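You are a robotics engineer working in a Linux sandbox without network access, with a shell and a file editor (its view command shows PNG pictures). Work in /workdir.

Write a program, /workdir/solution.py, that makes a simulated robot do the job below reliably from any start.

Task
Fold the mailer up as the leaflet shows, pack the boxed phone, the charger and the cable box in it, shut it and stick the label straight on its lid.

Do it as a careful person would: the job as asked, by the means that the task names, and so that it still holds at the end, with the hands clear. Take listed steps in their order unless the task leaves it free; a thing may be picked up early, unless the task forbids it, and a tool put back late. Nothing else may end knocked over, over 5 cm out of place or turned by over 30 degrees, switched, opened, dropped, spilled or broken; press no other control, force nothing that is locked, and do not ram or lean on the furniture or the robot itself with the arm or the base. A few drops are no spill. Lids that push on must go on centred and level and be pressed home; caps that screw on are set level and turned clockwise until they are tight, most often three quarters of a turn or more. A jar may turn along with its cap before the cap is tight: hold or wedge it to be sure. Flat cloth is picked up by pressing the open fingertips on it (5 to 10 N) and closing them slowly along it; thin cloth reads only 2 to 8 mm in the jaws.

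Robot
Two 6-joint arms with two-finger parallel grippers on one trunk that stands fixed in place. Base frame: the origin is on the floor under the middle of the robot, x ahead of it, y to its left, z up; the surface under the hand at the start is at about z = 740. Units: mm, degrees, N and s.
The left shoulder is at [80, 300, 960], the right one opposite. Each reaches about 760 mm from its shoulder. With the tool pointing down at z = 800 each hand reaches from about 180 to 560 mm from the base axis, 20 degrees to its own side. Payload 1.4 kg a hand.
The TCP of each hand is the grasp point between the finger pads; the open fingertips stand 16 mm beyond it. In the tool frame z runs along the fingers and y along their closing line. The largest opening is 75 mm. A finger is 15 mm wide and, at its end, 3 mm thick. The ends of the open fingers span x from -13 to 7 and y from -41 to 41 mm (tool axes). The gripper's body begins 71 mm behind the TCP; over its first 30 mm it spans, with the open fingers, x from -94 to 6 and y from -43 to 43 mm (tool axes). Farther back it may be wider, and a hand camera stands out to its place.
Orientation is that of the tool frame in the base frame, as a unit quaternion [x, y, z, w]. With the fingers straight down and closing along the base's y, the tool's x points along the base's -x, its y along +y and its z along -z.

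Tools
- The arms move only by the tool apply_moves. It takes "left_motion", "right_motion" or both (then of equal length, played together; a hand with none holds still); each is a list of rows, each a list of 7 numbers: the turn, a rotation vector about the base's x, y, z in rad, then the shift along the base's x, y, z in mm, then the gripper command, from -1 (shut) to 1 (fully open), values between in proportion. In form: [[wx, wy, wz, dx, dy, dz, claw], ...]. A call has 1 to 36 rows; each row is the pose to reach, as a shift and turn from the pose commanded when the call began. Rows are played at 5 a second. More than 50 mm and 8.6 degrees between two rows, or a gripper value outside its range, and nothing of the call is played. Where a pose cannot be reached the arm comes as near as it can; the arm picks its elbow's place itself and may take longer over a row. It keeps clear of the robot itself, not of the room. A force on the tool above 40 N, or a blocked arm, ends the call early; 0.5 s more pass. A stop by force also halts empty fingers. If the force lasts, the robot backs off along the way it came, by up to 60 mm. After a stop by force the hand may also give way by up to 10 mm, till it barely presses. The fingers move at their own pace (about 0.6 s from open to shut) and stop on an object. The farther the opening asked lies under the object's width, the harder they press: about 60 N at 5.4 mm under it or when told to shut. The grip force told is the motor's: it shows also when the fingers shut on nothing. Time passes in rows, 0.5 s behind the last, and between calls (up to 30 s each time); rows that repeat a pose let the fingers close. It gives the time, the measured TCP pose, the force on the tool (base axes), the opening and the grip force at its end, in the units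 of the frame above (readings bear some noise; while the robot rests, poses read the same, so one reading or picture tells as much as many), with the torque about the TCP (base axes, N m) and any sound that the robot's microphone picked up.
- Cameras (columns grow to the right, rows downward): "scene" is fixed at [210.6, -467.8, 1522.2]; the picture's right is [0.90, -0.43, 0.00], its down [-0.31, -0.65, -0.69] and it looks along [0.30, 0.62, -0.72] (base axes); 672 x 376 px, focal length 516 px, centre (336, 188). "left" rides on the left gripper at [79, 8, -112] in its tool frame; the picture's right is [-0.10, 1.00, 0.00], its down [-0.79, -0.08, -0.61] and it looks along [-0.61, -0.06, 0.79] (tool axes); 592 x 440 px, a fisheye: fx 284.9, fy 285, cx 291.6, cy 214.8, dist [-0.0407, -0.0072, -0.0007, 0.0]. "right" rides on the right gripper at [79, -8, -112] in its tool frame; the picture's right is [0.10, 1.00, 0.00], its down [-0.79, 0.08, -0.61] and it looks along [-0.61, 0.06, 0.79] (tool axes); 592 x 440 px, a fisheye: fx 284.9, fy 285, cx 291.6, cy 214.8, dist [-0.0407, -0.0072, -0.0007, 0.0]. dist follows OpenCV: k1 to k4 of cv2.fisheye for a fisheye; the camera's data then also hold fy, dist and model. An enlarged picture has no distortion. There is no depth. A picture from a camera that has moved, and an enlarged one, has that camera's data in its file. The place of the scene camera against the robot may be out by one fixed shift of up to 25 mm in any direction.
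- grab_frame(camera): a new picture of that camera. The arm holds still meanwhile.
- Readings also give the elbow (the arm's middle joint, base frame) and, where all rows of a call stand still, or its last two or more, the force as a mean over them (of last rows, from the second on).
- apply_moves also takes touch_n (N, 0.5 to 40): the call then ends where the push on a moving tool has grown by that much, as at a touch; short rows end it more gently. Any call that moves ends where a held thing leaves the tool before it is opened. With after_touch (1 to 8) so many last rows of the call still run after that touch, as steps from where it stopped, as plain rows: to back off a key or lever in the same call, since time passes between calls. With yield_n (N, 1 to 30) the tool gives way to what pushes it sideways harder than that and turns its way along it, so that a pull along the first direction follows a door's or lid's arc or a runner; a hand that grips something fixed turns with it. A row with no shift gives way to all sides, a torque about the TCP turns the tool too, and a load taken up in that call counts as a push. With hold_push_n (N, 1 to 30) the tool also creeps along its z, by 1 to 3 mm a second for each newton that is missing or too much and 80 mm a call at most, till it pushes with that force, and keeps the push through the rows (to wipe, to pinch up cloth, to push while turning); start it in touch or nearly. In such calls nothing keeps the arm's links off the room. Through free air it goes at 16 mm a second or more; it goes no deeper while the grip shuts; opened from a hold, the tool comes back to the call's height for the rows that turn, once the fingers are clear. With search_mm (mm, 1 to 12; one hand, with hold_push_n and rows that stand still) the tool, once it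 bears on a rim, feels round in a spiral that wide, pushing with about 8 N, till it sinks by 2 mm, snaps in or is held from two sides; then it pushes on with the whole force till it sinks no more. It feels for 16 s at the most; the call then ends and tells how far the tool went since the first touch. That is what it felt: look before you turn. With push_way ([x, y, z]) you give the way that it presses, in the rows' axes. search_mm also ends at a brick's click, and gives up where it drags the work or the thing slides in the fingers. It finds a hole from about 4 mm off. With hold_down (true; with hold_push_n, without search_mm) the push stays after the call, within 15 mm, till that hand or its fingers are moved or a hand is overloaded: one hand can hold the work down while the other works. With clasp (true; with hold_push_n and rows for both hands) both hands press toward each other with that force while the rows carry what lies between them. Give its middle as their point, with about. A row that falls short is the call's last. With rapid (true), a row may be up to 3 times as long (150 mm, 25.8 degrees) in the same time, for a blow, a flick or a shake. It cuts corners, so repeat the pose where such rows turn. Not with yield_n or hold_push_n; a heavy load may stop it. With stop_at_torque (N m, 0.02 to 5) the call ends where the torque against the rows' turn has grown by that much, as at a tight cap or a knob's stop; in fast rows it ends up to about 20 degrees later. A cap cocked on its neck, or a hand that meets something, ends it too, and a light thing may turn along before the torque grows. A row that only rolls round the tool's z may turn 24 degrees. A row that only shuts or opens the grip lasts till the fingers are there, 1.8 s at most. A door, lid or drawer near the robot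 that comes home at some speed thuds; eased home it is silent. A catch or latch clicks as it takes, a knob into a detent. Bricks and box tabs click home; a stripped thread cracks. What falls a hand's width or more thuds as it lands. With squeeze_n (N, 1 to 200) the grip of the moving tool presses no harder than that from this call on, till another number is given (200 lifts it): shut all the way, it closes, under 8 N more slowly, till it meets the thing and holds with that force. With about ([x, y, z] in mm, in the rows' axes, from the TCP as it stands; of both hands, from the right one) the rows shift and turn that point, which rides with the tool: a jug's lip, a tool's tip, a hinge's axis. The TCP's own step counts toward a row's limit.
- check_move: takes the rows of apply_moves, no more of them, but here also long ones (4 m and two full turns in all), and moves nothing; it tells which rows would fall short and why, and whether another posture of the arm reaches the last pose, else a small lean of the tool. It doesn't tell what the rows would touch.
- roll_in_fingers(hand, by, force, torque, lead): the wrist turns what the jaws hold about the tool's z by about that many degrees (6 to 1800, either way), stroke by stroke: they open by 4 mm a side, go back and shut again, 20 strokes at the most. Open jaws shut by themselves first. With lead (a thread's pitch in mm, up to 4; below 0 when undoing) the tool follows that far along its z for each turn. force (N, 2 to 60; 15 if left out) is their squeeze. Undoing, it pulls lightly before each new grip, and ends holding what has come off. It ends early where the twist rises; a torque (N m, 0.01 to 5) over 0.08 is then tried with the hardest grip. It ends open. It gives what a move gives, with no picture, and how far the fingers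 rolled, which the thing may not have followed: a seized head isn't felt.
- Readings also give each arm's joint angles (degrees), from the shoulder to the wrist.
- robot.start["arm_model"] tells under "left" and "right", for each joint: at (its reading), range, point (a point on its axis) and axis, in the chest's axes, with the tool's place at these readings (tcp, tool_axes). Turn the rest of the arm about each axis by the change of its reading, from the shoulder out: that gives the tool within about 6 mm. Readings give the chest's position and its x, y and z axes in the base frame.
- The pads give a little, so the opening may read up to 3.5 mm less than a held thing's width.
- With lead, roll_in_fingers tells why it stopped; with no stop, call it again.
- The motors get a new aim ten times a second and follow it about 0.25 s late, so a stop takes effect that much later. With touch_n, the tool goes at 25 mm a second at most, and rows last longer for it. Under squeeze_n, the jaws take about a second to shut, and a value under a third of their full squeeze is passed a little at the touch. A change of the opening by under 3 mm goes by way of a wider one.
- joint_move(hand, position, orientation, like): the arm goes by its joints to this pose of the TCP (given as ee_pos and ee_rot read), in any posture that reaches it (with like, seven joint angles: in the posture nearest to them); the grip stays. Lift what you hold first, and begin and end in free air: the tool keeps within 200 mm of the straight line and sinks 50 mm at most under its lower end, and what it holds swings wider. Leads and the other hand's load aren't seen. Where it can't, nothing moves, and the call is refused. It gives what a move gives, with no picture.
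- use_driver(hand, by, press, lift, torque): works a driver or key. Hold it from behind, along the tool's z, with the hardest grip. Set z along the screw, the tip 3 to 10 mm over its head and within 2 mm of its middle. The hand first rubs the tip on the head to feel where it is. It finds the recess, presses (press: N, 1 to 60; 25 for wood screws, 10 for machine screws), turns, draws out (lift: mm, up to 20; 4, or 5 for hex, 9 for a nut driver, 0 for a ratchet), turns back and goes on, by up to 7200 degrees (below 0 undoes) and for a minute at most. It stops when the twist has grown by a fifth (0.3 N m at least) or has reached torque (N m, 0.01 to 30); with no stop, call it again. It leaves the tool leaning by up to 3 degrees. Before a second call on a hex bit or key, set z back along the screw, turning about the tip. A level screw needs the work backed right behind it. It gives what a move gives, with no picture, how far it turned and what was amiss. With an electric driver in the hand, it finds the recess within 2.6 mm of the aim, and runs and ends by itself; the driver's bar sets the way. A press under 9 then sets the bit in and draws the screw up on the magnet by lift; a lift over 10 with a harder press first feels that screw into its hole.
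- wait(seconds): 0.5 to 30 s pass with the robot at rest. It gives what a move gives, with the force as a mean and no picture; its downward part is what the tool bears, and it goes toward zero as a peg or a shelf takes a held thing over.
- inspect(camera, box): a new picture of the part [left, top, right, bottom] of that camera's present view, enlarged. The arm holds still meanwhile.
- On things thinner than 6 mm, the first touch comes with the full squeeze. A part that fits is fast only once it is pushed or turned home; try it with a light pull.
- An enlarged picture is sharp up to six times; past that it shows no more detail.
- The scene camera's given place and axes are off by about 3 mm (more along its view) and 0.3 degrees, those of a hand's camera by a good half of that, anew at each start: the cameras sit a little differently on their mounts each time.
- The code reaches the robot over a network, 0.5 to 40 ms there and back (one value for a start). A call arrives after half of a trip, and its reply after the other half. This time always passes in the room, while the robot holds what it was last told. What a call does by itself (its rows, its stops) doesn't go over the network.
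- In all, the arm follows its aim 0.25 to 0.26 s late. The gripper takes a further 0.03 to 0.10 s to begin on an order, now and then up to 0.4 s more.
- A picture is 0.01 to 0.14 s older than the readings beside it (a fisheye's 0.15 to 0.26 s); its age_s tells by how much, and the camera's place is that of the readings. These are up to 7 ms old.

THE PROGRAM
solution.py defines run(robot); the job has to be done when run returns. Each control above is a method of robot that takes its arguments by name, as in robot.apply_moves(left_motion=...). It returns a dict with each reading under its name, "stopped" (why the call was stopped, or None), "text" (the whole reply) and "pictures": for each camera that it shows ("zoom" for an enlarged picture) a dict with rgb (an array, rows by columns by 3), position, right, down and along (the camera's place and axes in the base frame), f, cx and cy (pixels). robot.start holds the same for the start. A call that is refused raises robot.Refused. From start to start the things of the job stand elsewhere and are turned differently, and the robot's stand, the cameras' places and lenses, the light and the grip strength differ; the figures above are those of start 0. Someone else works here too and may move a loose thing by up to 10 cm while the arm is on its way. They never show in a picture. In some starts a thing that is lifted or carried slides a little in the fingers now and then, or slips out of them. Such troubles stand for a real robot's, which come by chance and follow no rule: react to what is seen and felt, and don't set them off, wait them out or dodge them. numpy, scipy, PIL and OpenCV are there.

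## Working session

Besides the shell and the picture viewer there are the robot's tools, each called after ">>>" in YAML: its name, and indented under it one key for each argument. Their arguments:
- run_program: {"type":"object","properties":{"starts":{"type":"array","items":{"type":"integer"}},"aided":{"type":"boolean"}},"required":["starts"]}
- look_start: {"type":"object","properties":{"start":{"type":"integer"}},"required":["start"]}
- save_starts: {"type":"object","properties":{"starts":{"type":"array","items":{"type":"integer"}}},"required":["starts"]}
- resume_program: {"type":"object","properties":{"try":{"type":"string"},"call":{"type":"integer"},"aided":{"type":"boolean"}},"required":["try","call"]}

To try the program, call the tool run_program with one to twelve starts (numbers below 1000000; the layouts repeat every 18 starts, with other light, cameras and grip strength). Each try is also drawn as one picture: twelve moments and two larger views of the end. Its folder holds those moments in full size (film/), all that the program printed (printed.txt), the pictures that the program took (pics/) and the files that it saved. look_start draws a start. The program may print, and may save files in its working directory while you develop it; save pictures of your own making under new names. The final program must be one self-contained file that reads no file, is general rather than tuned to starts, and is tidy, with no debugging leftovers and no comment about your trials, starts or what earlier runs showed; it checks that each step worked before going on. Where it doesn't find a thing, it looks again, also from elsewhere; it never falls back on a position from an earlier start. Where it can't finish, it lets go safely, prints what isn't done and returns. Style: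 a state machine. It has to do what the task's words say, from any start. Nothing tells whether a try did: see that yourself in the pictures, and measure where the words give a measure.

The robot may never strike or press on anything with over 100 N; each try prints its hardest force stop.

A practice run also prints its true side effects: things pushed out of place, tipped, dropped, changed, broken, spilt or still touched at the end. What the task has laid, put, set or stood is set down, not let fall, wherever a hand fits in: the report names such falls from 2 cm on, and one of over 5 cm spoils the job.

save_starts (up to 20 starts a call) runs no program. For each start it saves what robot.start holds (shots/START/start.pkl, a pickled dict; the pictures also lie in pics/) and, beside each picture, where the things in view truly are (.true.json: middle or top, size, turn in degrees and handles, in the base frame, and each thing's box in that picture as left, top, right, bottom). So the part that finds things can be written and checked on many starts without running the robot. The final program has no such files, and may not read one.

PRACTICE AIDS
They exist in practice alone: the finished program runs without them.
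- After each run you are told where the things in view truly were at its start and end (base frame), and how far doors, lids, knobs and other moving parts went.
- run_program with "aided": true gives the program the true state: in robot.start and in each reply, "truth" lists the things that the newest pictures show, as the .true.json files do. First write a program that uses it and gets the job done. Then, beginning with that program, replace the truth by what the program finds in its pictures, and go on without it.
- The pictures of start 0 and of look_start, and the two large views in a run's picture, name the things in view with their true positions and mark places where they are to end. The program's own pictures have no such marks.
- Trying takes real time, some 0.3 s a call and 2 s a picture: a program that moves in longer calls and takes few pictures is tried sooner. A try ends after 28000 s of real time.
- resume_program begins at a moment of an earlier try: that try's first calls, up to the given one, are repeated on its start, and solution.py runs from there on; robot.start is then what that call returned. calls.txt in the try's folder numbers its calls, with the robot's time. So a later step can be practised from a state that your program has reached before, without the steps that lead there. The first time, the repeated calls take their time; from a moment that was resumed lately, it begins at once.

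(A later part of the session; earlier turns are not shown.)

```bash
cd /workdir && cat src/a_geom.py src/b_arm.py
```

```text
import itertools

import cv2
import numpy as np
from scipy.optimize import nnls
from scipy.spatial.transform import Rotation

HANDS = ("left", "right")
OTHER = {"left": "right", "right": "left"}
SIDE = {"left": 1, "right": -1}
UP = np.array([0.0, 0.0, 1.0])
DOWN = np.diag([-1.0, 1.0, -1.0])


# ---------------------------------------------------------------- geometry

def vec(*values):
    return np.array(values, float)


def unit(v):
    v = np.asarray(v, float)
    return v / (np.linalg.norm(v) + 1e-12)


def cross(a, b):
    return np.stack([a[..., 1] * b[..., 2] - a[..., 2] * b[..., 1],
                     a[..., 2] * b[..., 0] - a[..., 0] * b[..., 2],
                     a[..., 0] * b[..., 1] - a[..., 1] * b[..., 0]], -1)


def turn(v):
    """Rotation matrix of a rotation vector in degrees."""
    return cv2.Rodrigues(np.radians(np.asarray(v, float)))[0]


def turn_of(R):
    """Rotation vector, in degrees, of a rotation matrix."""
    return np.degrees(Rotation.from_matrix(R).as_rotvec())


def yaw_turn(angle):
    return turn([0, 0, angle])


def wrap(angle, period=360.0):
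    return (angle + period / 2) % period - period / 2


def polar(angle):
    return vec(np.cos(np.radians(angle)), np.sin(np.radians(angle)), 0)


def heading(v):
    return np.degrees(np.arctan2(v[1], v[0]))


def pose(p, R=None):
    T = np.eye(4)
    T[:3, 3] = p
    if R is not None:
        T[:3, :3] = R
    return T


def inverse(T):
    return pose(-T[:3, :3].T @ T[:3, 3], T[:3, :3].T)


def apply(T, P):
    return np.asarray(P, float) @ T[:3, :3].T + T[:3, 3]


def twist(x, centre):
    """Turn x[:3] (degrees) about centre, then shift x[3:]."""
    R = turn(x[:3])
    return pose(centre - R @ centre + x[3:6], R)


def blend(A, B, f):
    return pose(A[:3, 3] + (B[:3, 3] - A[:3, 3]) * f, turn(turn_of(B[:3, :3] @ A[:3, :3].T) * f) @ A[:3, :3])


def gap(A, B):
    """Distance and angle between two poses."""
    cosine = (np.sum(A[:3, :3] * B[:3, :3]) - 1) / 2
    return np.linalg.norm(A[:3, 3] - B[:3, 3]), np.degrees(np.arccos(np.clip(cosine, -1, 1)))


def axes(z, y):
    """Tool orientation with the fingers along z, closing as nearly along y as can be."""
    z = unit(z)
    y = unit(np.asarray(y, float) - z * (z @ y))
    return np.column_stack([cross(y, z), y, z])


def inside(poly, Q):
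    a, b = poly[None], np.roll(poly, -1, 0)[None]
    x, y = Q[:, None, 0], Q[:, None, 1]
    straddles = (a[..., 1] > y) != (b[..., 1] > y)
    left_of = x < (b[..., 0] - a[..., 0]) * (y - a[..., 1]) / (b[..., 1] - a[..., 1] + 1e-12) + a[..., 0]
    return (straddles & left_of).sum(1) % 2 == 1


def project(P, pic):
    d = np.atleast_2d(P) - pic["position"]
    x, y, z = d @ pic["right"], d @ pic["down"], d @ pic["along"]
    if "dist" in pic:
        r = np.hypot(x, y) + 1e-9
        t = np.minimum(np.arctan2(r, z), 1.7)
        scale = t * np.polyval([*pic["dist"][::-1], 1], t * t) / r
    else:
        scale = 1 / np.maximum(z, 1.0)
    return np.column_stack([pic["f"] * scale * x + pic["cx"], pic.get("fy", pic["f"]) * scale * y + pic["cy"]])


def rays(px, pic):
    px = np.atleast_2d(px).astype(float)
    x, y = (px[:, 0] - pic["cx"]) / pic["f"], (px[:, 1] - pic["cy"]) / pic.get("fy", pic["f"])
    z = np.ones_like(x)
    if "dist" in pic:
        r = t = np.hypot(x, y) + 1e-9
        for _ in range(8):
            t = np.minimum(r / np.polyval([*pic["dist"][::-1], 1], t * t), 1.7)
        x, y, z = x / r * np.sin(t), y / r * np.sin(t), np.cos(t)
    d = np.outer(x, pic["right"]) + np.outer(y, pic["down"]) + np.outer(z, pic["along"])
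    return d / np.linalg.norm(d, axis=1)[:, None]


def on_plane(px, pic, z):
    d = rays(px, pic)
    return pic["position"] + d * ((z - pic["position"][2]) / np.minimum(d[:, 2], -1e-3))[:, None]


def moved(pic, D):
    out = dict(pic, position=apply(D, pic["position"]))
    for key in ("right", "down", "along"):
        out[key] = D[:3, :3] @ pic[key]
    return out


# ---------------------------------------------------------------- the mailer's panels
# Mailer frame: u along the long side, v from the front wall toward the lid, w up; the origin is in the
# middle of the card's thickness. Hinge angles are 0 when flat and grow as a panel folds inward.

HALF_CARD = 1.5


def make_panels():
    def mirrored(half):
        return half + [(-u, v) for u, v in half[::-1]]

    def arc(centre, radius, first, last, count):
        return [tuple(centre + radius * polar(a)[:2]) for a in np.linspace(first, last, count)]

    table = {
        "base": (None, None, None, mirrored([(96.2, -57.5), (96.2, 57.5)])),
        "front": ("base", (0, -57.5), (0, -1), mirrored(arc((0, -116.3), 10.7, 90, 0, 4) + [(93, -116.3), (93, -57.5)])),
        "back": ("base", (0, 57.5), (0, 1), mirrored([(93, 57.5), (93, 116.6)])),
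        "lid": ("back", (0, 116.6), (0, 1), mirrored([(85.2, 116.6), (85.2, 228.3)])),
        "flap": ("lid", (0, 228.3), (0, 1), mirrored([(80.4, 228.3)] + arc((58.4, 258.2), 22, 0, 90, 5)))}
    ear = vec((93, 60.4), (142, 60.4), (146.3, 64.5), (146.3, 98.4), (121, 112), (93, 114))
    wing = vec((85.2, 119), (95.3, 120.6), (107.2, 127.8), (117.8, 138.4), (134.8, 165.2), (134.8, 203.7), (85.2, 220.8))
    inner = vec((162.1, 54.7), (218.8, 52), (218.8, 41), (220.9, 38.5), (220.9, 21.5), (218.8, 19))
    for end, s in (("R", 1), ("L", -1)):
        def strip(u0, v0, u1, v1):
            return [(s * u0, -v0), (s * u1, -v1), (s * u1, v1), (s * u0, v0)]
        table["front ear" + end] = ("front", (93 * s, 0), (s, 0), ear * (s, -1))
        table["back ear" + end] = ("back", (93 * s, 0), (s, 0), ear * (s, 1))
        table["wing" + end] = ("lid", (84.9 * s, 0), (s, 0), wing * (s, 1))
        table["outer" + end] = ("base", (96.2 * s, 0), (s, 0), strip(96.2, 58.5, 155.4, 58.5))
        table["top" + end] = ("outer" + end, (155.4 * s, 0), (s, 0), strip(155.4, 54.7, 162.1, 54.7))
        table["inner" + end] = ("top" + end, (162.1 * s, 0), (s, 0), np.concatenate([inner * (s, -1), inner[::-1] * (s, 1)]))
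    panels = {}
    for name, (parent, hinge, out, poly) in table.items():
        poly = np.array(poly, float)
        u, v = poly.T
        anticlockwise = (u * np.roll(v, -1) - v * np.roll(u, -1)).sum() > 0
        panels[name] = {"parent": parent, "poly": poly if anticlockwise else poly[::-1], "carries": []}
        if parent:
            panels[name].update(hinge=vec(*hinge, 0), out=vec(*out, 0), axis=cross(vec(*out, 0), UP))
    for k, name in enumerate(panels):
        while name:
            panels[name]["carries"].append(k)
            name = panels[name]["parent"]
    return panels


PANELS = make_panels()
NAMES = list(PANELS)
HINGES = NAMES[1:]
CUT, SLOT = -1, -2


def edge_samples(step=5.0):
    """Points along all cuts and creases: their panel, what lies across (a panel, CUT or SLOT), place, way out."""
    rows = []
    for k, name in enumerate(NAMES):
        poly = PANELS[name]["poly"]
        for a, b in zip(poly, np.roll(poly, -1, 0)):
            length = np.linalg.norm(b - a)
            out = vec(b[1] - a[1], a[0] - b[0]) / max(length, 1e-9)
            count = int(length / step + 0.25)
            for f in (np.arange(count) + 0.5) / max(count, 1):
                p = a + (b - a) * f
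                across = [j for j, n in enumerate(NAMES) if j != k and inside(PANELS[n]["poly"], p[None] + 0.7 * out)[0]]
                if not across or NAMES[across[0]] == PANELS[name]["parent"]:
                    rows.append((k, across[0] if across else CUT, *p, 0, *out, 0))
    for s in (1, -1):
        for v in (-39, -33, -27, -21, 21, 27, 33, 39):
            rows += [(0, SLOT, 87.3 * s, v, 0, s, 0, 0), (0, SLOT, 92 * s, v, 0, -s, 0, 0)]
    rows = np.array(rows)
    return rows[:, 0].astype(int), rows[:, 1].astype(int), rows[:, 2:5], rows[:, 5:8]


EDGE_PANEL, EDGE_ACROSS, EDGE_AT, EDGE_OUT = edge_samples()
AGAINST_ROOM, AGAINST_CARD, CREASE = 0, 1, 2


def panel_frames(T, angles):
    frames = {"base": T}
    for name in HINGES:
        panel = PANELS[name]
        R = turn(panel["axis"] * angles.get(name, 0.0))
        frames[name] = frames[panel["parent"]] @ pose(panel["hinge"] - R @ panel["hinge"], R)
    return frames


def cast(frames, eye, P):
    """For each panel, the fraction of the way from eye to P at which the ray meets it (inf: it misses)."""
    out = np.full((len(NAMES), len(P)), np.inf)
    for k, name in enumerate(NAMES):
        R, poly = frames[name][:3, :3], PANELS[name]["poly"]
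        e, d = (eye - frames[name][:3, 3]) @ R, (P - eye) @ R
        s = -e[2] / np.where(np.abs(d[:, 2]) < 1e-9, 1e-9, d[:, 2])
        Q = e[:2] + s[:, None] * d[:, :2]
        hit = (s > 0) & (Q >= poly.min(0)).all(1) & (Q <= poly.max(0)).all(1)
        if hit.any():
            hit[hit] = inside(poly, Q[hit])
        out[k, hit] = s[hit]
    return out


def visible_edges(frames, eye, panels=None):
    """Edge points seen from eye: their panel, place, way out across the line of sight, and kind."""
    pick = np.ones(len(EDGE_AT), bool) if panels is None else np.isin(EDGE_PANEL, panels)
    panel, across = EDGE_PANEL[pick], EDGE_ACROSS[pick]
    M = np.array([frames[name] for name in NAMES])
    R = M[panel, :3, :3]
    P = np.einsum("nij,nj->ni", R, EDGE_AT[pick]) + M[panel, :3, 3]
    out, normal = np.einsum("nij,nj->ni", R, EDGE_OUT[pick]), R[:, :, 2]
    distance = np.linalg.norm(eye - P, axis=1)
    sight = (eye - P) / distance[:, None]
    X = cross(cross(normal, out), sight)
    X *= (np.sign((X * out).sum(1)) / (np.linalg.norm(X, axis=1) + 1e-9))[:, None]
    normal2 = M[np.maximum(across, 0), :3, 2]
    facing, facing2, bend = (normal * sight).sum(1), (normal2 * sight).sum(1), (normal * normal2).sum(1)
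    rim = (across >= 0) & (facing * facing2 < 0)
    fold = (across >= 0) & ~rim
    mitre = np.where(facing > 0, np.maximum(1 + bend, 0.5), np.sqrt(2 + 2 * bend + 1e-6))
    lift = np.where(fold[:, None], (normal + normal2) / mitre[:, None], normal) * np.sign(facing)[:, None]
    Q = P + HALF_CARD * np.where(rim[:, None], X, lift)
    Q += X * (0.23 * (across < 0) * np.maximum((out * sight).sum(1), 0))[:, None]
    both = np.abs([facing, facing2])
    keep = (np.where(rim, both.max(0), np.where(fold, both.min(0), both[0])) > 0.12) & ~(fold & (bend > 0.8))
    panel, across, Q, X, fold, distance = (a[keep] for a in (panel, across, Q, X, fold, distance))
    count = len(Q)
    meets = cast(frames, eye, np.concatenate([Q + 2 * X, Q - X])).reshape(len(NAMES), 2, count)
    meets[panel, :, np.arange(count)] = np.inf
    meets[np.where(across >= 0, across, panel), :, np.arange(count)] = np.inf
    seen = ~((meets - 1) * distance < -4).any((0, 1))
    kind = np.where(fold, CREASE, np.where(np.isfinite(meets[:, 0]).any(0) & (across != SLOT), AGAINST_CARD, AGAINST_ROOM))
    return panel[seen], Q[seen], X[seen], kind[seen]


def gripper_hulls(opening):
    """Convex pieces of a gripper, in its tool frame."""
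    hulls = []
    for s in (1, -1):
        def section(z, x0, thick):
            return [(x, s * (opening / 2 + y), z) for x in (x0, 7) for y in (0, thick)]
        hulls += [section(16, -5, 2) + section(-9, -28, 5.5), section(-9, -28, 5.5) + section(-40, -57, 18),
                  section(-40, -57, 18) + section(-57, -94, 26) + section(-71, -94, 26)]
    hulls.append([(x, y, z) for x in (-94, 7) for y in (-46, 46) for z in (-66, -101)])
    hulls.append([(x, y, z) for x in (-75, -13) for y in (-31, 31) for z in (-101, -200)])
    return [np.array(h, float) for h in hulls]


# ---------------------------------------------------------------- the arms

JOINTS = [0, 1, 3, 4, 5, 6]
FRICTION = vec(0.38, 1.1, 0.97, 0.86, 0.72, 0.72)   # degrees by which a joint trails its command
SAG = vec(0, -0.11, -0.12, -0.07, 0, 0)             # degrees of command that the arm's weight takes
LASH = vec(0.15, 0.07, 0.06, 0.27, 0.25, 0.33)      # degrees by which a link trails its motor
STIFFNESS = vec(80, 80, 80, 10, 10, 10)             # N m per radian
TIP = vec(1, 0, 16)                                 # middle of the shut fingers' end, tool frame


def about(axis, degrees):
    """Rotation matrices about one of the three axes."""
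    angle = np.radians(degrees)
    i, j = (axis + 1) % 3, (axis + 2) % 3
    R = np.zeros(np.shape(angle) + (3, 3))
    R[..., axis, axis] = 1
    R[..., i, i] = R[..., j, j] = np.cos(angle)
    R[..., j, i] = np.sin(angle)
    R[..., i, j] = -R[..., j, i]
    return R


class Arm:
    """Kinematics of one arm, for one pose or arrays of them, with its readings and its commanded joint angles."""

    def __init__(self, start, hand):
        model = start["arm_model"][hand]
        self.hand = hand
        self.low, self.high = np.array(model["range"], float)[JOINTS].T
        D, points, directions = pose(start["chest position"]), [], []
        for j in JOINTS:
            points.append(apply(D, model["point"][j]))
            directions.append(D[:3, :3] @ unit(model["axis"][j]))
            D = twist(np.concatenate([-directions[-1] * model["at"][j], np.zeros(3)]), points[-1]) @ D
        tool = D @ pose(model["tcp"], Rotation.from_matrix(np.array(model["tool_axes"]).T).as_matrix())
        wrist = vec(points[5][0], points[0][1], points[5][2])
        self.foot, self.signs, self.upright = points[0], (np.sign(directions[0][2]), np.sign(directions[4][0])), tool[:3, :3].round()
        self.links = np.diff(points[:4] + [wrist], axis=0) * (1, 0, 1)
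        self.wrist = (wrist - tool[:3, 3]) @ self.upright
        self.read(start)
        self.command = self.q.copy()
        self.way = np.zeros(6)
        self.grip = self.opening
        self.checks = 4                             # free moves that have confirmed the command since it was last in doubt

    def read(self, reply):
        self.reading = pose(reply[self.hand + "_ee_pos"], Rotation.from_quat(reply[self.hand + "_ee_rot"]).as_matrix())
        self.q = np.array(reply[self.hand + "_joint angles"], float)[JOINTS]
        self.opening = reply[self.hand + "_opening"]
        self.force = vec(*reply.get(self.hand + "_mean force", reply[self.hand + "_ft_force"]))

    def chain(self, q):
        """The tool's pose, a point on each joint's axis, and the turn of the link behind each joint."""
        turns = [about(2, self.signs[0] * q[..., 0])]
        for j, (axis, sign) in enumerate(((1, 1), (1, 1), (1, 1), (0, self.signs[1]), (1, 1))):
            turns.append(turns[-1] @ about(axis, sign * q[..., j + 1]))
        points = [np.broadcast_to(self.foot, q.shape[:-1] + (3,))]
        for R, link in zip(turns, self.links):
            points.append(points[-1] + R @ link)
        T = np.zeros(q.shape[:-1] + (4, 4))
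        T[..., :3, :3] = turns[-1] @ self.upright
        T[..., :3, 3] = points[-1] - T[..., :3, :3] @ self.wrist
        T[..., 3, 3] = 1
        return T, np.stack(points + points[-1:], -2), np.stack(turns, -3)

    def forward(self, q):
        return self.chain(q)[0]

    def jacobian(self, q, at):
        """Turn (degrees) and shift of the point at (mm) for a degree of each joint."""
        _, points, turns = self.chain(q)
        directions = turns[np.arange(6), :, [2, 1, 1, 1, 0, 1]] * vec(self.signs[0], 1, 1, 1, self.signs[1], 1)[:, None]
        return np.vstack([directions.T, np.radians(cross(directions, at - points)).T])

    def solve(self, T):
        """Joint angles, elbow up, for the poses T. Beyond its reach the arm is stretched."""
        w = T[..., :3, 3] + T[..., :3, :3] @ self.wrist - self.foot
        swing = np.degrees(np.arctan2(w[..., 1], w[..., 0]))
        N = about(2, -swing) @ T[..., :3, :3] @ self.upright.T
        s = self.signs[1]
        pitch = np.arctan2(s * N[..., 0, 1], s * N[..., 2, 1])
        roll = np.degrees(np.arctan2(s * N[..., 1, 0], -s * N[..., 1, 2]))
        bend = np.degrees(np.arccos(np.clip(N[..., 1, 1], -1, 1)))
        (ahead, _, above), upper, fore, hand = self.links[0], *np.linalg.norm(self.links[1:], axis=1)
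        r, h = np.hypot(w[..., 0], w[..., 1]) - ahead - hand * np.sin(pitch), w[..., 2] - above - hand * np.cos(pitch)
        elbow = np.arccos(np.clip((r * r + h * h - upper ** 2 - fore ** 2) / (2 * upper * fore), -1, 1))
        shoulder = np.degrees(np.arctan2(r, h) - np.arctan2(fore * np.sin(elbow), upper + fore * np.cos(elbow)))
        elbow = np.degrees(elbow - np.arctan2(self.links[2, 0], self.links[2, 2]))
        return np.stack([self.signs[0] * swing, shoulder, elbow, wrap(np.degrees(pitch) - shoulder - elbow), bend, roll], -1)

    def margin(self, q):
        """Degrees left to the nearest joint limit; a stretched elbow and a locked wrist count as limits."""
        low, high = np.maximum(self.low, (-180, -180, 24, -180, 15, -180)), np.minimum(self.high, (180, 180, 180, 180, 165, 180))
        return np.minimum(q - low, high - q).min(-1)
```

```bash
cd /workdir && cat src/c_room.py src/e_rig.py
```

```text
# ---------------------------------------------------------------- keeping clear

DEPTHS = vec(0, 25, 56, 73, 87)                     # along a finger, from its end
HEELS = vec(-5, -28, -57, -94, -94)                 # tool x of its sloping edge there
THICKNESS = vec(1.8, 5.5, 18, 26, 26)
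CROSSBAR = pose((0, 0, 861)), vec(156, 460, 35)


def box_distance(P, centre, half):
    d = np.abs(P - centre) - half
    return np.sqrt((np.maximum(d, 0) ** 2).sum(-1)) + np.minimum(d.max(-1), 0)


def gripper_distance(P, opening):
    """Distance of points, given in the tool frame, from the gripper; below 0 within it."""
    x, y, z = P[..., 0], np.abs(P[..., 1]), P[..., 2]
    depth, across = 16 - z, y - opening / 2
    sideways = np.maximum(x - 7, 0.72 * (np.interp(depth, DEPTHS, HEELS) - x))
    outward = np.maximum(-across, 0.95 * (across - np.interp(depth, DEPTHS, THICKNESS)))
    lengthwise = np.maximum(-depth, depth - 87)
    parts = [(sideways, outward, lengthwise), (np.abs(x + 43.5) - 50.5, y - 46, np.abs(z + 84) - 18),
             (np.hypot(x + 44, y) - 31, np.abs(z + 150) - 50, -99), (np.abs(x - 45) - 50, y - 20, np.abs(z + 112) - 16)]
    best = np.inf
    for a, b, c in parts:
        outside = np.sqrt(np.maximum(a, 0) ** 2 + np.maximum(b, 0) ** 2 + np.maximum(c, 0) ** 2)
        best = np.minimum(best, outside + np.minimum(np.maximum(np.maximum(a, b), c), 0))
    return best


def gripper_points():
    """Points on the gripper, fingertips first, and how far each moves along y for a millimetre of opening."""
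    rows = []
    for depth in (0, 20, 38, 56, 73, 87):
        heel, thick = np.interp(depth, DEPTHS, HEELS), np.interp(depth, DEPTHS, THICKNESS)
        rows += [(x, s * thick, 16 - depth, s / 2) for s in (1, -1) for x in np.linspace(heel, 7, 2 + depth // 30)]
    rows += [(x, y, z, 0) for x in (-94, -44, 7) for y in (-46, 0, 46) for z in (-66, -101)]
    rows += [(x, y, z, 0) for x in (35, 65, 95) for y in (-20, 20) for z in (-96, -128)]
    rows = np.array(rows, float)
    return rows[:, :3], np.outer(rows[:, 3], (0, 1, 0))


GRIPPER_AT, GRIPPER_OPENS = gripper_points()
TIPS = 4
# Balls round the arm: the joint that each rides behind, its place from that joint with the arm upright, its radius.
BALLS = [(1, 0, 0, 90, 45), (1, 0, 0, 180, 42), (2, 0, 0, 0, 52), (2, -60, 0, 55, 44), (2, -60, 0, 120, 36),
         (2, -60, 0, 180, 36), (3, 0, 0, 0, 44), (3, -35, 0, 35, 38), (3, 0, 0, 74, 42), (3, -45, 0, 74, 36),
         (3, -75, 0, 74, 36)]
BALL_JOINT, BALL_AT, BALL_SIZE = np.array(BALLS)[:, 0], np.array(BALLS, float)[:, 1:4], vec(*np.array(BALLS)[:, 4], 36)


def card_points(step=8.0):
    """Points all over each panel, in the middle of the card."""
    points = {}
    for name, panel in PANELS.items():
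        poly = panel["poly"]
        grid = np.mgrid[poly[:, 0].min():poly[:, 0].max():step, poly[:, 1].min():poly[:, 1].max():step].reshape(2, -1).T
        rim = [np.linspace(a, b, int(np.linalg.norm(b - a) / 6) + 1, endpoint=False) for a, b in zip(poly, np.roll(poly, -1, 0))]
        P = np.concatenate([grid[inside(poly, grid)], *rim])
        points[name] = np.column_stack([P, np.zeros(len(P))])
    return points


CARD_POINTS = card_points()


def card_cloud(frames, skip=()):
    return np.concatenate([apply(frames[name], CARD_POINTS[name]) for name in NAMES if name not in skip] or [np.zeros((1, 3))])


class Posture:
    """An arm and its gripper at a series of true joint angles."""

    def __init__(self, arm, q, opening):
        self.q = np.atleast_2d(q)
        self.opening = np.broadcast_to(np.asarray(opening, float), len(self.q))[:, None]
        self.T, joints, turns = arm.chain(self.q)
        self.points = self.outward(GRIPPER_AT + GRIPPER_OPENS * self.opening[..., None])
        balls = joints[:, BALL_JOINT] + np.einsum("nkij,kj->nki", turns[:, BALL_JOINT], BALL_AT)
        self.balls = np.concatenate([balls, self.outward(vec(-44, 0, -130)[None, None])], 1)

    def outward(self, P):
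        return P @ self.T[:, :3, :3].transpose(0, 2, 1) + self.T[:, None, :3, 3]

    def distance(self, P, pick=slice(None)):
        """From the gripper, at each pose, to each of the points."""
        return gripper_distance((P - self.T[pick, None, :3, 3]) @ self.T[pick, :3, :3], self.opening[pick])

    def from_box(self, T, half):
        def distance(P):
            return box_distance((P - T[:3, 3]) @ T[:3, :3], 0, half)
        return np.minimum(distance(self.points).min(1), (distance(self.balls) - BALL_SIZE).min(1))

    def from_table(self, z, tips=False):
        return np.minimum(self.points[:, 0 if tips else TIPS:, 2].min(1), (self.balls[..., 2] - BALL_SIZE).min(1)) - z

    def from_cloud(self, P, pick=slice(None)):
        balls = np.linalg.norm(self.balls[pick, 6:, None] - P[::7], axis=-1).min(2) - BALL_SIZE[6:]
        return np.minimum(self.distance(P, pick).min(1), balls.min(1)) - HALF_CARD

    def from_arm(self, other):
        gaps = (np.linalg.norm(self.balls[:, :, None] - other.balls[:, None], axis=-1) - BALL_SIZE - BALL_SIZE[:, None]).min((1, 2))
        for a, b in ((self, other), (other, self)):
            gaps = np.minimum(gaps, np.minimum(a.distance(b.points).min(1), (a.distance(b.balls) - BALL_SIZE).min(1)))
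        return gaps


def shortfall(value, least, good):
    """Cost of a margin: nothing from good on, growing below that, prohibitive under least."""
    value = np.min(value)
    return 4 * (max(good - value, 0) / (good - least)) ** 2 + (PROHIBITIVE + least - value if value < least else 0)


PROHIBITIVE = 100.0


def search(cost, bounds, rng, count=200, keep=10):
    """Random search within bounds, narrowed twice round the best finds. Returns the best (cost, result) pairs."""
    low, high = np.array(bounds, float).T
    found = []
    for spread in (None, 0.15, 0.06):
        if spread is None:
            tried = rng.uniform(low, high, (count, len(low)))
        else:
            seeds = np.array([x for _, _, x in found[:keep]])
            tried = seeds[rng.integers(len(seeds), size=count // 2)] + rng.normal(size=(count // 2, len(low))) * spread * (high - low)
        found += [(*cost(x), x) for x in np.clip(tried, low, high)]
        found.sort(key=lambda item: item[0])
    return [item[:2] for item in found[:keep]]


def find_path(start, goal, free, low, high, rng):
    """Joint angles to pass through from start to goal, by two growing trees. free(a, b) tests a straight piece."""
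    if free(start, goal):
        return [goal]
    trees = [[(start, None)], [(goal, None)]]
    for attempt in range(600):
        grown, other = trees[attempt % 2], trees[1 - attempt % 2]
        aim = np.clip(start + (goal - start) * rng.uniform() + rng.normal(size=6) * vec(20, 20, 20, 25, 25, 35), low, high)
        near = min(grown, key=lambda node: np.linalg.norm(node[0] - aim))
        aim = near[0] + (aim - near[0]) * min(1, rng.uniform(10, 40) / np.linalg.norm(aim - near[0]))
        if not free(near[0], aim):
            continue
        grown.append((aim, near))
        link = min(other, key=lambda node: np.linalg.norm(node[0] - aim))
        if free(aim, link[0]):
            halves = []
            for node in (grown[-1], link):
                halves.append([])
                while node:
                    halves[-1].append(node[0])
                    node = node[1]
            first, second = halves[::-1] if attempt % 2 else halves
            path, k = first[::-1] + second, 0
            while k < len(path) - 2:
                if free(path[k], path[k + 2]):
                    del path[k + 1]
                else:
                    k += 1
            return path[1:]
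    return None

# ---------------------------------------------------------------- moving and looking

class Trouble(Exception):
    """A step did not go as planned."""


class Stop:
    """A pose on a hand's way, with the opening of its fingers and the force that it is to press with.
    shape gives the hinge angles that will have changed by then, touch the panels and things that it may touch."""

    def __init__(self, T, grip=0.0, press=(0, 0, 0), shape=None, touch=()):
        self.T, self.grip, self.press, self.shape, self.touch = T, grip, vec(*press), shape or {}, touch


def tip_at(p, R, tip=TIP):
    """Tool pose with orientation R that puts the tool point tip at p."""
    return pose(p - R @ tip, R)


class Rig:
    """Moves the hands to true poses, making up for the joints' offsets and friction, and takes the pictures."""

    def __init__(self, robot):
        self.robot = robot
        self.arms = {hand: Arm(robot.start, hand) for hand in HANDS}
        self.world = World(self.arms)
        self.goal = {hand: None for hand in HANDS}
        self.heard = ""
        self.busy = set()                                   # hands that hold or press something
        self.boxes = {"crossbar": CROSSBAR}                 # what stands about: its pose and half size
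        self.rng = np.random.default_rng(0)

    def here(self, hand):
        return self.goal[hand] or Stop(self.world.tool(hand), self.arms[hand].grip)

    def posture(self, hand, stops=None):
        stops = stops or [Stop(self.world.tool(hand), self.arms[hand].opening)]
        return Posture(self.arms[hand], self.arms[hand].solve(np.array([s.T for s in stops])), [s.grip for s in stops])

    def commanded(self, hand, stops):
        """The postures that the robot is told to take for these stops. It keeps these clear of itself, not the true ones."""
        return Posture(self.arms[hand], np.array([self.aim(hand, stop)[1] for stop in stops]), [stop.grip for stop in stops])

    def aim(self, hand, stop):
        """True joint angles at a stop, and their command: less the offsets, plus what the weight and the press take."""
        arm = self.arms[hand]
        q = arm.solve(stop.T)
        torque = np.degrees(arm.jacobian(q, apply(stop.T, TIP))[3:].T @ stop.press) / 1000 if stop.press.any() else 0
        return q, q - self.world.offset(hand) + SAG + np.degrees(torque / STIFFNESS)

    def rate(self, hand, stops, clouds):
        """Cost of a way for a hand, by its margins to the joints' limits and to all but the other arm; its posture.
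        clouds keeps the mailer's shapes from one call to the next."""
        posture = self.posture(hand, stops)
        cost = shortfall(self.arms[hand].margin(posture.q - self.world.offset(hand)), 3, 15)
        cost += PROHIBITIVE * (np.abs(np.diff(posture.q, axis=0)) > 100).any()
        if cost >= PROHIBITIVE:
            return cost + 3 * PROHIBITIVE, posture
        cost += shortfall(posture.from_table(self.world.table), 4, 10)
        for name, box in self.boxes.items():
            clear = [name not in stop.touch for stop in stops]
            if any(clear):
                cost += shortfall(posture.from_box(*box)[clear], 6, 25)
        if cost >= PROHIBITIVE:
            return cost + PROHIBITIVE, posture
        gaps = []
        for k, stop in enumerate(stops):
            key = tuple(sorted(stop.shape.items())), tuple(stop.touch)
            if key not in clouds:
                clouds[key] = card_cloud(self.world.frames(**stop.shape), stop.touch)
            gaps.append(posture.from_cloud(clouds[key], slice(k, k + 1)))
        return cost + shortfall(gaps, -3, 10), posture

    def make_room(self, hand, stops):
        """Take the other hand aside if it is in the way of these stops, unless it is at work."""
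        other = OTHER[hand]
        if other not in self.busy and self.posture(hand, stops).from_arm(self.posture(other)).min() < 25:
            self.park(other)

    def park(self, hand):
        self.fly(hand, Stop(pose((320, 290 * SIDE[hand], 930), DOWN), self.arms[hand].grip))

    def travel(self, hand, stops):
        """Take a hand to the first of its stops, with room for all of them."""
        self.make_room(hand, stops)
        self.fly(hand, stops[0])

    def fly(self, hand, stop, speed=260.0):
        """Take a hand through free air to a stop, round whatever is in the way."""
        arm, other = self.arms[hand], self.posture(OTHER[hand])
        cloud, offset = card_cloud(self.world.frames()), self.world.offset(hand)
        start, goal, opening = arm.solve(self.here(hand).T), arm.solve(stop.T), max(stop.grip, arm.grip)
        if np.abs(goal - start).max() < 0.2 and stop.grip == arm.grip:
            return

        def room(q):
            posture = Posture(arm, q, opening)
            gaps = [posture.from_box(*box) for box in self.boxes.values()]
            return np.array([*gaps, posture.from_table(self.world.table, True), posture.from_arm(other), posture.from_cloud(cloud)]), posture
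        at_ends, ends = room(np.array([start, goal]))

        def between(a, b, step):
            P = Posture(arm, np.array([a, (a + b) / 2, b]), opening).points
            length = np.linalg.norm(np.diff(P, axis=0), axis=-1).sum(0).max()
            return np.linspace(a, b, int(max(length / step, np.abs(b - a).max() / 7)) + 2)[1:]

        def free(a, b):
            q = between(a, b, 14)
            for part in (q[1::4], np.delete(q, np.s_[1::4], 0)):
                if len(part):
                    gaps, posture = room(part)
                    away = np.linalg.norm(posture.T[:, None, :3, 3] - ends.T[:, :3, 3], axis=-1)
                    if (gaps < np.minimum((at_ends[:, None] - 2 + 0.15 * away).min(-1), 22)).any():
                        return False
            return True
        low, high = np.maximum(arm.low, (-90, -60, 30, -90, 20, -120)) + offset + 4, np.minimum(arm.high, 160) + offset - 4
        path = find_path(start, goal, free, low, high, self.rng)
        if path is None:
            raise Trouble(f"there is no free way for the {hand} hand")
        q = np.concatenate([between(a, b, speed / 5) for a, b in zip([start] + path, path)])
        self.follow({hand: [Stop(T, stop.grip) for T in arm.forward(q)]})
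        if arm.checks < 4:
            arm.checks += 1
            arm.command = arm.command + (arm.q + SAG + FRICTION * arm.way - arm.command) / arm.checks

    def densify(self, hand, stops, speed):
        """The stops joined by straight lines of the fingertip, in steps of one row."""
        rows, last = [], self.here(hand)
        for stop in stops:
            A, B = last.T @ pose(TIP), stop.T @ pose(TIP)
            distance, angle = gap(A, B)
            needs = distance * 5 / speed, angle / 7, abs(stop.grip - last.grip) / 20, np.linalg.norm(stop.press - last.press) / 2.6
            count = max(1, int(np.ceil(max(needs) - 0.05)))
            for f in np.arange(1, count + 1) / count:
                rows.append(Stop(blend(A, B, f) @ pose(-TIP), last.grip + (stop.grip - last.grip) * f,
                                 last.press + (stop.press - last.press) * f))
            last = stop
        return rows

    def commands(self, hand, rows):
        """Joint commands for the rows: ahead of the wanted angles by the friction, and by what the press takes."""
        arm, offset = self.arms[hand], self.world.offset(hand)
        way, q, out = arm.way.copy(), self.world.true_joints(hand, arm.q, arm.way), []
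        if self.goal[hand] is not None and self.goal[hand].press.any():
            q = arm.solve(self.goal[hand].T)
        turned_at = q.copy()
        for row in rows:
            q, command = self.aim(hand, row)
            if arm.margin(q - offset) < -2:
                raise Trouble(f"the {hand} arm cannot reach {row.T[:3, 3].round()}")
            moving = np.abs(q - turned_at) > 0.12
            way = np.where(moving, np.sign(q - turned_at), way)
            turned_at = np.where(moving, q, turned_at)
            out.append((np.clip(command + (FRICTION + LASH) * way, arm.low + 0.3, arm.high - 0.3), row.grip, way))
        return out

    def move(self, speed=150.0, hold=1, **stops):
        """Take each hand named through its stops, at speed mm a second."""
        self.follow({hand: self.densify(hand, way, speed) for hand, way in stops.items()}, hold)

    def go(self, hand, stops, speed=100.0):
        self.move(speed, **{hand: stops})

    def follow(self, rows, hold=1):
        plans = {hand: self.commands(hand, rows[hand]) for hand in rows}
        for hand in rows:
            self.goal[hand] = rows[hand][-1]
        self.play(plans, hold)

    def settle(self, hand, tolerance=1.2, tries=4):
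        """Creep, joint by joint, until the fingertip is where the last move aimed it. Returns how far off it stays."""
        arm, goal = self.arms[hand], self.goal[hand].T
        for attempt in range(tries + 1):
            now = self.world.tool(hand)
            error = np.concatenate([turn_of(goal[:3, :3] @ now[:3, :3].T), apply(goal, TIP) - apply(now, TIP)])
            if np.linalg.norm(error[3:]) < tolerance or attempt == tries:
                return np.linalg.norm(error[3:])
            weights = vec(0.5, 0.5, 0.5, 1, 1, 1)
            J = arm.jacobian(arm.q, apply(now, TIP)) * weights[:, None]
            best = None
            for flips in itertools.product((1, -1), repeat=6):
                way = np.where(arm.way == 0, 1, arm.way) * flips
                step, miss = nnls(np.vstack([J * way, 0.3 * np.eye(6)]), np.concatenate([error * weights, np.zeros(6)]))
                cost = miss + 0.5 * FRICTION @ (np.array(flips) < 0)
                if best is None or cost < best[0]:
                    best = cost, step * way
            step = np.where(np.abs(best[1]) > 0.02, best[1], 0)
            way = np.where(step == 0, arm.way, np.sign(step))
            command = np.where(way == arm.way, arm.command, arm.q + SAG + FRICTION * way) + step
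            self.play({hand: [(command, arm.grip, way)]}, 1)

    def play(self, plans, hold=1, **options):
        """Send joint commands (angles, opening, way of each joint) as rows of poses, split where a row is too long."""
        length = max(map(len, plans.values())) + hold
        plans = {hand: plan + plan[-1:] * (length - len(plan)) for hand, plan in plans.items()}
        last = {hand: self.arms[hand].command for hand in plans}
        rows = []
        for k in range(length):
            count = 1
            for hand, plan in plans.items():
                distance, angle = gap(self.arms[hand].forward(last[hand]), self.arms[hand].forward(plan[k][0]))
                count = max(count, int(max(distance / 47, angle / 8.1)) + 1)
            for f in np.arange(1, count + 1) / count:
                rows.append({hand: (last[hand] + (plan[k][0] - last[hand]) * f, *plan[k][1:]) for hand, plan in plans.items()})
            last = {hand: plan[k][0] for hand, plan in plans.items()}
        for first in range(0, len(rows), 36):
            self.send(rows[first:first + 36], options)

    def send(self, rows, options):
        motions = {}
        for hand in rows[0]:
            arm = self.arms[hand]
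            start = arm.forward(arm.command)
            motions[hand + "_motion"] = []
            for row in rows:
                T = arm.forward(row[hand][0])
                step = [*np.radians(turn_of(T[:3, :3] @ start[:3, :3].T)), *(T[:3, 3] - start[:3, 3])]
                motions[hand + "_motion"].append([float(x) for x in (*step, np.clip(row[hand][1] / 37.5 - 1, -1, 1))])
        reply = self.robot.apply_moves(**motions, **options)
        self.take(reply)
        short = "out of reach" in reply["text"]
        for hand, (command, grip, way) in rows[-1].items():
            arm = self.arms[hand]
            arm.command, arm.grip, arm.way = command, grip, way
            if reply["stopped"] or short:
                arm.command, arm.checks, self.goal[hand] = arm.q + (not reply["stopped"]) * (SAG + FRICTION * way), 0, None
        if reply["stopped"] or short:
            raise Trouble(f"the move was stopped: {reply['stopped'] or 'out of reach'}")

    def take(self, reply):
        for hand, arm in self.arms.items():
            before = arm.q
            arm.read(reply)
            if np.abs(arm.q - before).max() > 0.25:
                self.world.drift(hand, np.linalg.norm(arm.q - before))
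        self.heard += " ".join(line for line in reply["text"].splitlines() if "sound" in line or "heard" in line)

    def view(self, camera, pic=None):
        """A picture of a camera, with the places of both grippers and arms as that camera's own data have them."""
        pic = pic or self.robot.grab_frame(camera=camera)["pictures"][camera]
        world = self.world
        if camera == "scene":
            D = inverse(twist(world.x[World.SCENE], pic["position"]))
        else:
            D = self.arms[camera].reading @ inverse(world.tool(camera))
        hands = [(D @ world.tool(hand), self.arms[hand].opening) for hand in HANDS]
        balls = [(apply(D, centre), radius) for hand in HANDS if hand != camera
                 for centre, radius in zip(self.posture(hand).balls[0], BALL_SIZE)]
        if camera == "scene":
            return View(camera, pic, hands, balls)
        arm = self.arms[camera]
        view = View(camera, pic, hands, balls, arm.q.copy(), arm.way.copy())
        if arm.opening < 0.4 and camera not in self.busy and len(world.tip_marks[camera]) < 9:
            world.tip_marks[camera] += [mark for mark in [view.tip_mark(arm.reading)] if mark is not None]
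        return view

    def close_up(self, centre, radius):
        """An enlarged picture of the scene camera round a point."""
        pic = self.robot.start["pictures"]["scene"]
        height, width = pic["rgb"].shape[:2]
        half = min(pic["f"] * radius / np.linalg.norm(centre - pic["position"]), height / 2) * vec(width / height, 1)
        middle = np.clip(project(centre, pic)[0], half, vec(width, height) - half)
        reply = self.robot.inspect(camera="scene", box=[int(x) for x in (*(middle - half), *(middle + half))])
        return self.view("scene", reply["pictures"]["zoom"])
```

```bash
cd /workdir && cat src/d_world.py
```

```text
# ---------------------------------------------------------------- what the pictures tell

class View:
    """A picture with the maps that edges are looked for in."""

    def __init__(self, camera, pic, hands, balls, q=None, way=None):
        self.camera, self.raw, self.q, self.way = camera, pic, q, way
        self.hands, self.balls = hands, balls
        self.rest = np.zeros(6)
        self.colour = cv2.GaussianBlur(pic["rgb"].astype(np.float32), (0, 0), 0.7)
        r, g, b = self.colour.transpose(2, 0, 1)
        total = r + g + b + 25
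        hue = (g - b) / np.maximum(r - b, 4)
        card = (np.clip(((r - b) / total - 0.03) / 0.05, 0, 1) * np.clip((hue - 0.4) / 0.08, 0, 1)
                * np.clip((0.95 - hue) / 0.1, 0, 1) * np.clip((total - 110) / 40, 0, 1))
        warmth = (r - b) / 110 / np.sqrt(np.maximum(cv2.blur(total, (9, 9)), 100) / 400)
        self.maps = np.dstack([np.sqrt(total / 400), warmth, card, self.unmasked()]).astype(np.float32)

    def unmasked(self):
        pic = self.raw
        mask = np.zeros(pic["rgb"].shape[:2], np.uint8)
        for T, opening in self.hands:
            for hull in gripper_hulls(opening):
                P = apply(T, hull)
                P = np.concatenate([p + (P - p) * f for p in P for f in (0.25, 0.5, 1)])
                P = P[(P - pic["position"]) @ pic["along"] > 5]
                if len(P) > 3:
                    cv2.fillConvexPoly(mask, cv2.convexHull(np.clip(project(P, pic), -3000, 3000).astype(np.int32)), 1)
        for centre, radius in self.balls:
            sight = unit(centre - pic["position"])
            across = unit(cross(sight, pic["down"]))
            P = centre + radius * np.array([across * c + cross(sight, across) * s for c, s, _ in map(polar, range(0, 360, 30))])
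            if sight @ pic["along"] > 0.3:
                cv2.fillConvexPoly(mask, cv2.convexHull(np.clip(project(P, pic), -3000, 3000).astype(np.int32)), 1)
        free = 1 - cv2.dilate(mask, np.ones((7, 7), np.uint8))
        free[:2] = free[-2:] = free[:, :2] = free[:, -2:] = 0
        if "dist" in pic:
            y, x = np.mgrid[:free.shape[0], :free.shape[1]]
            free[np.hypot(x - pic["cx"], y - pic["cy"]) > 0.98 * pic["f"]] = 0
        return free

    def sample(self, px):
        grid = px.astype(np.float32).reshape(-1, px.shape[-2], 2)
        return cv2.remap(self.maps, grid[..., 0], grid[..., 1], cv2.INTER_LINEAR).reshape(*px.shape[:-1], 4)

    def tip_mark(self, T):
        """How far, in the frame T of its shut gripper, the camera sits from its given place, by the fingertip's outline."""
        depth = np.arange(2, 22, 1.5)
        sides = [np.column_stack([np.full(len(depth), 6.5), s * (1.7 + 0.155 * depth), 16 - depth]) for s in (1, -1)]
        end = np.array([(6.5, y, 14.4) for y in (-0.6, -0.3, 0, 0.3, 0.6)])
        outward = np.concatenate([np.tile((0, s, 0), (len(depth), 1)) for s in (1, -1)] + [np.tile((0.5, 0, 0.9), (5, 1))])
        camera = apply(inverse(T), self.raw["position"])
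        up = unit(cross(vec(0, 1, 0), TIP - camera))
        shifts = np.array([(0, y, 0) + up * h for y in np.arange(-4, 4.1, 0.2) for h in np.arange(-4, 4.1, 0.25)])
        colours = []
        for s in (1, -1):
            P = np.concatenate([*sides, end]) + 0.8 * s * outward - shifts[:, None]
            px = project(apply(T, P.reshape(-1, 3)), self.raw).astype(np.float32).reshape(len(shifts), -1, 2)
            colours.append(cv2.remap(self.colour, px[..., 0], px[..., 1], cv2.INTER_LINEAR))
        body = project(apply(T, [(6.5, y, -14) for y in (-3, 3)]), self.raw).astype(int)
        grey = self.colour[body[:, 1], body[:, 0]].mean(0)
        contrast = np.linalg.norm(colours[0] - grey, axis=-1) - np.linalg.norm(colours[1] - grey, axis=-1)
        score = contrast[:, :-5].mean(1) + 0.5 * contrast[:, -5:].mean(1)
        return shifts[np.argmax(score)] if contrast[np.argmax(score), -5:].mean() > 30 else None

    def edge_strength(self, pic, Q, X, kind, reach):
        """Across each edge point: offsets in pixels, the strength of an edge there, usable or not, pixels per mm."""
        p = project(Q, pic)
        n = 2 * (project(Q + 0.5 * X, pic) - p)
        scale = np.linalg.norm(n, axis=1) + 1e-9
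        t = np.arange(-reach - 4, reach + 4.01, 0.5)
        m = self.sample(p[:, None] + (n / scale[:, None])[:, None] * t[None, :, None])
        count = len(t) - 16

        def at(d, channel):
            return m[:, 8 + d:8 + d + count, channel]
        light, warm, beyond = at(-2, 0) - at(2, 0), at(-2, 1) - at(2, 1), at(8, 2)
        free = np.minimum(np.minimum(at(-6, 3), at(6, 3)), at(0, 3)) > 0.99
        outline = (np.maximum(warm, 0) + 0.5 * np.maximum(light, 0) + 0.3 * np.maximum(-light, 0) * (1 - beyond)) * (1 - 0.6 * beyond)
        strength = np.where(kind[:, None] == AGAINST_ROOM, outline, 1.5 * np.hypot(light, 0.5 * warm))
        return t[8:8 + count], strength * (0.1 + 0.9 * at(-6, 2)) * free, free[:, count // 2], scale


class World:
    """Kalman filter over the arms' joint offsets (a lasting part and one that changes with the posture),
    the scene camera's mount, the mailer's place and its hinge angles."""

    OFFSET = {"left": slice(0, 6), "right": slice(12, 18)}
    LOCAL = {"left": slice(6, 12), "right": slice(18, 24)}
    SCENE = slice(24, 30)
    MAILER = slice(30, 34)                                  # yaw, x, y, height of the table
    HINGE = {name: 34 + k for k, name in enumerate(HINGES)}
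    SIZE = 34 + len(HINGES)
    LOCAL_SIGMA = vec(0.15, 0.17, 0.22, 0.4, 0.4, 0.4)
    HAND_SCATTER = vec(0.1, 0.1, 0.1, 0.3, 0.3, 0.3)        # of a hand's camera about its calibrated pose

    def __init__(self, arms):
        self.arms, self.shapes = arms, {}
        self.x = np.zeros(self.SIZE)
        self.x[33] = 740.0
        self.tip_marks = {hand: [] for hand in HANDS}       # shifts of a hand's camera on its mount, one a picture
        arm = [0.8, 0.8, 1.2, 2.5, 2.5, 2.5, *self.LOCAL_SIGMA]
        self.P = np.diag(vec(*arm, *arm, 0.3, 0.3, 0.3, 14, 14, 14, 5, 20, 20, 1, *[0.05] * len(HINGES)) ** 2)

    @property
    def table(self):
        return self.x[33]

    @property
    def mailer(self):
        return pose(self.x[31:34] + HALF_CARD * UP, yaw_turn(self.x[30]))

    @property
    def angles(self):
        return {name: self.x[k] for name, k in self.HINGE.items()}

    def frames(self, **changed):
        key = self.x.tobytes(), tuple(sorted(changed.items()))
        if key not in self.shapes:
            if len(self.shapes) > 300:
                self.shapes.clear()
            self.shapes[key] = panel_frames(self.mailer, {**self.angles, **changed})
        return self.shapes[key]

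    def doubt(self, name):
        return np.sqrt(self.P[self.HINGE[name], self.HINGE[name]])

    def reset(self, k, value, sigma):
        self.x[k] = value
        self.P[k, :] = self.P[:, k] = 0
        self.P[k, k] = sigma ** 2

    def expect(self, name, angle, sigma):
        self.reset(self.HINGE[name], angle, sigma)

    def loosen(self, turn_sigma, shift_sigma):
        """The mailer may have moved by about this much."""
        self.P[[30, 31, 32], [30, 31, 32]] += vec(turn_sigma, shift_sigma, shift_sigma) ** 2

    def offset(self, hand):
        return self.x[self.OFFSET[hand]] + self.x[self.LOCAL[hand]]

    def drift(self, hand, degrees):
        """An arm's joints have moved so far: what was known of its local offsets fades."""
        local, kept = self.LOCAL[hand], np.exp(-degrees / 70 - 0.03)
        self.x[local] *= kept
        self.P[local, :] *= kept
        self.P[:, local] *= kept
        self.P[local, local] += np.diag((1 - kept ** 2) * self.LOCAL_SIGMA ** 2)

    def true_joints(self, hand, q, way):
        return q + self.offset(hand) - LASH * way

    def tool(self, hand):
        arm = self.arms[hand]
        return self.correction(hand, arm.q, arm.way) @ arm.reading

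    def correction(self, hand, q, way):
        arm = self.arms[hand]
        return arm.forward(self.true_joints(hand, q, way)) @ inverse(arm.forward(q))

    def placed(self, view):
        """The picture with its camera's best known place, the point it turns about, and how the state moves it."""
        J = np.zeros((6, self.SIZE))
        if view.camera == "scene":
            J[:, self.SCENE] = np.eye(6)
            return moved(view.raw, twist(self.x[self.SCENE], view.raw["position"])), view.raw["position"], J
        arm, q = self.arms[view.camera], self.true_joints(view.camera, view.q, view.way)
        T = arm.forward(q)
        mount = np.median(self.tip_marks[view.camera] or [np.zeros(3)], 0)
        J[:, self.OFFSET[view.camera]] = J[:, self.LOCAL[view.camera]] = arm.jacobian(q, T[:3, 3])
        return moved(view.raw, twist(view.rest, T[:3, 3]) @ T @ pose(mount) @ inverse(arm.forward(view.q))), T[:3, 3], J

    def pic(self, view):
        return self.placed(view)[0]

    def support(self, views, frames, panels=None, reach=1.5):
        """How well the pictures show the edges of these panels: above 0 for each point with an edge, below without."""
        total = 0.0
        for view in views:
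            pic = self.pic(view)
            _, Q, X, kind = visible_edges(frames, pic["position"], panels)
            if len(Q):
                _, strength, free, _ = view.edge_strength(pic, Q, X, kind, reach)
                full = np.where(kind == AGAINST_ROOM, 0.3, 0.15)
                total += ((np.minimum(strength.max(1) / full, 1) - 0.35) * np.where(kind == AGAINST_ROOM, 1, 0.6) * free).sum()
        return total

    def scan(self, views, name, low, high, step=3.0, panels=None):
        """Set a hinge to the angle within low..high that the pictures support best."""
        tried = np.arange(low, high + 0.1, step)
        panels = PANELS[name]["carries"] if panels is None else panels
        scores = [self.support(views, self.frames(**{name: a}), panels, 2.0) for a in tried]
        best = int(np.argmax(scores))
        if scores[best] > 1.5:
            self.expect(name, tried[best], 2 * step)
        return scores[best]

    def aim(self, view, span):
        """Turn a picture's camera by up to span degrees so that the mailer's outline comes to lie on the card's."""
        pic, centre, _ = self.placed(view)
        _, Q, X, kind = visible_edges(self.frames(), pic["position"])
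        Q, X = Q[kind == AGAINST_ROOM][::2], X[kind == AGAINST_ROOM][::2]
        if len(Q) < 10:
            return
        for step, extent in ((1.0, span), (0.4, 1.0)):
            pic = self.pic(view)
            grid = np.arange(-extent, extent + 0.01, step)
            tried = np.array([pic["right"] * a + pic["down"] * b + pic["along"] * c
                              for a in grid for b in grid for c in (-extent / 2, 0, extent / 2)])
            width = np.linalg.norm(Q - pic["position"], axis=1)[:, None] * np.radians(step) * 1.2
            turns = Rotation.from_rotvec(-np.radians(tried)).as_matrix()
            P = np.einsum("kij,nj->kni", turns, np.concatenate([Q - X * width, Q + X * width]) - centre) + centre
            m = view.sample(project(P.reshape(-1, 3), pic).reshape(len(tried), -1, 2))
            within, beyond = m[:, :len(Q)], m[:, len(Q):]
            score = ((within[..., 2] - beyond[..., 2]) * within[..., 3] * beyond[..., 3]).sum(1)
            view.rest[:3] += tried[np.argmax(score - 0.02 * len(Q) * (np.linalg.norm(tried, axis=1) / span) ** 2)]

    def edge_equations(self, views, reach):
        """For each usable edge point: how the unknowns move it, its offset from the edge found, its weight, its panel."""
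        frames, parts = self.frames(), []
        for i, view in enumerate(views):
            pic, centre, by_state = self.placed(view)
            panel, Q, X, kind = visible_edges(frames, pic["position"])
            if not len(Q):
                continue
            t, strength, free, scale = view.edge_strength(pic, Q, X, kind, reach)
            peak = np.zeros(strength.shape, bool)
            peak[:, 1:-1] = (strength[:, 1:-1] >= strength[:, :-2]) & (strength[:, 1:-1] > strength[:, 2:])
            score = np.minimum(strength, 0.5) * peak * np.exp(-0.72 * (t / reach) ** 2)
            rows, j = np.arange(len(Q)), np.clip(score.argmax(1), 1, len(t) - 2)
            before, at, after = strength[rows, j - 1], strength[rows, j], strength[rows, j + 1]
            offset = t[j] + 0.25 * np.clip((before - after) / np.minimum(before - 2 * at + after, -1e-6), -1, 1)
            weight = np.clip((score[rows, j] > 0) * (at - 0.03) / 0.15, 0, 1) * np.where(kind == AGAINST_ROOM, 1, 0.35)
            G = X * scale[:, None]
            by_camera = -np.hstack([np.radians(cross(Q - centre, G)), G])
            J = np.zeros((len(Q), self.SIZE + 6 * len(views)))
            J[:, :self.SIZE] = by_camera @ by_state
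            J[:, self.SIZE + 6 * i:self.SIZE + 6 * i + 6] = by_camera
            J[:, self.MAILER] = np.column_stack([np.radians(cross(Q - frames["base"][:3, 3], G)[:, 2]), G])
            for name, k in self.HINGE.items():
                carried, F = np.isin(panel, PANELS[name]["carries"]), frames[name]
                swing = cross(F[:3, :3] @ PANELS[name]["axis"], Q[carried] - apply(F, PANELS[name]["hinge"]))
                J[carried, k] = np.radians((swing * G[carried]).sum(1))
            parts.append((J[free], offset[free], weight[free], panel[free]))
        return [np.concatenate(part) for part in zip(*parts)]

    def fit(self, views, reaches=(8, 5, 3, 2, 2), scatter=1.0):
        """Update the state from the mailer's edges in the views. Returns the edge points found and looked for, by panel."""
        sigma = np.concatenate([self.HAND_SCATTER * (scatter if v.camera != "scene" else 1e-3) for v in views])
        size = self.SIZE + len(sigma)
        prior = np.zeros((size, size))
        prior[:self.SIZE, :self.SIZE] = np.linalg.inv(self.P)
        prior[self.SIZE:, self.SIZE:] = np.diag(sigma ** -2.0)
        mean = np.concatenate([self.x, np.zeros(len(sigma))])
        found = sought = np.zeros(len(NAMES), int)
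        A = prior
        for reach in reaches:
            equations = self.edge_equations(views, reach)
            if not equations:
                break
            J, offset, weight, panel = equations
            x = np.concatenate([self.x] + [v.rest for v in views])
            step = np.zeros(size)
            for width in (0.7 * reach, 0.4 * reach, 0.3 * reach, max(0.6, 0.2 * reach)):
                W = weight / (1 + ((offset - J @ step) / width) ** 2) / (1.2 + 0.3 * width) ** 2
                A = J.T @ (J * W[:, None]) + prior
                step = np.linalg.solve(A, J.T @ (W * offset) - prior @ (x - mean))
            x += step
            self.x = x[:self.SIZE]
            for view, rest in zip(views, x[self.SIZE:].reshape(-1, 6)):
                view.rest = rest
            good = (weight > 0.05) & (np.abs(offset - J @ step) < 1.3)
            found, sought = np.bincount(panel[good], minlength=len(NAMES)), np.bincount(panel, minlength=len(NAMES))
        self.P = np.linalg.inv(A)[:self.SIZE, :self.SIZE]
        self.P = (self.P + self.P.T) / 2
        return found, sought
```

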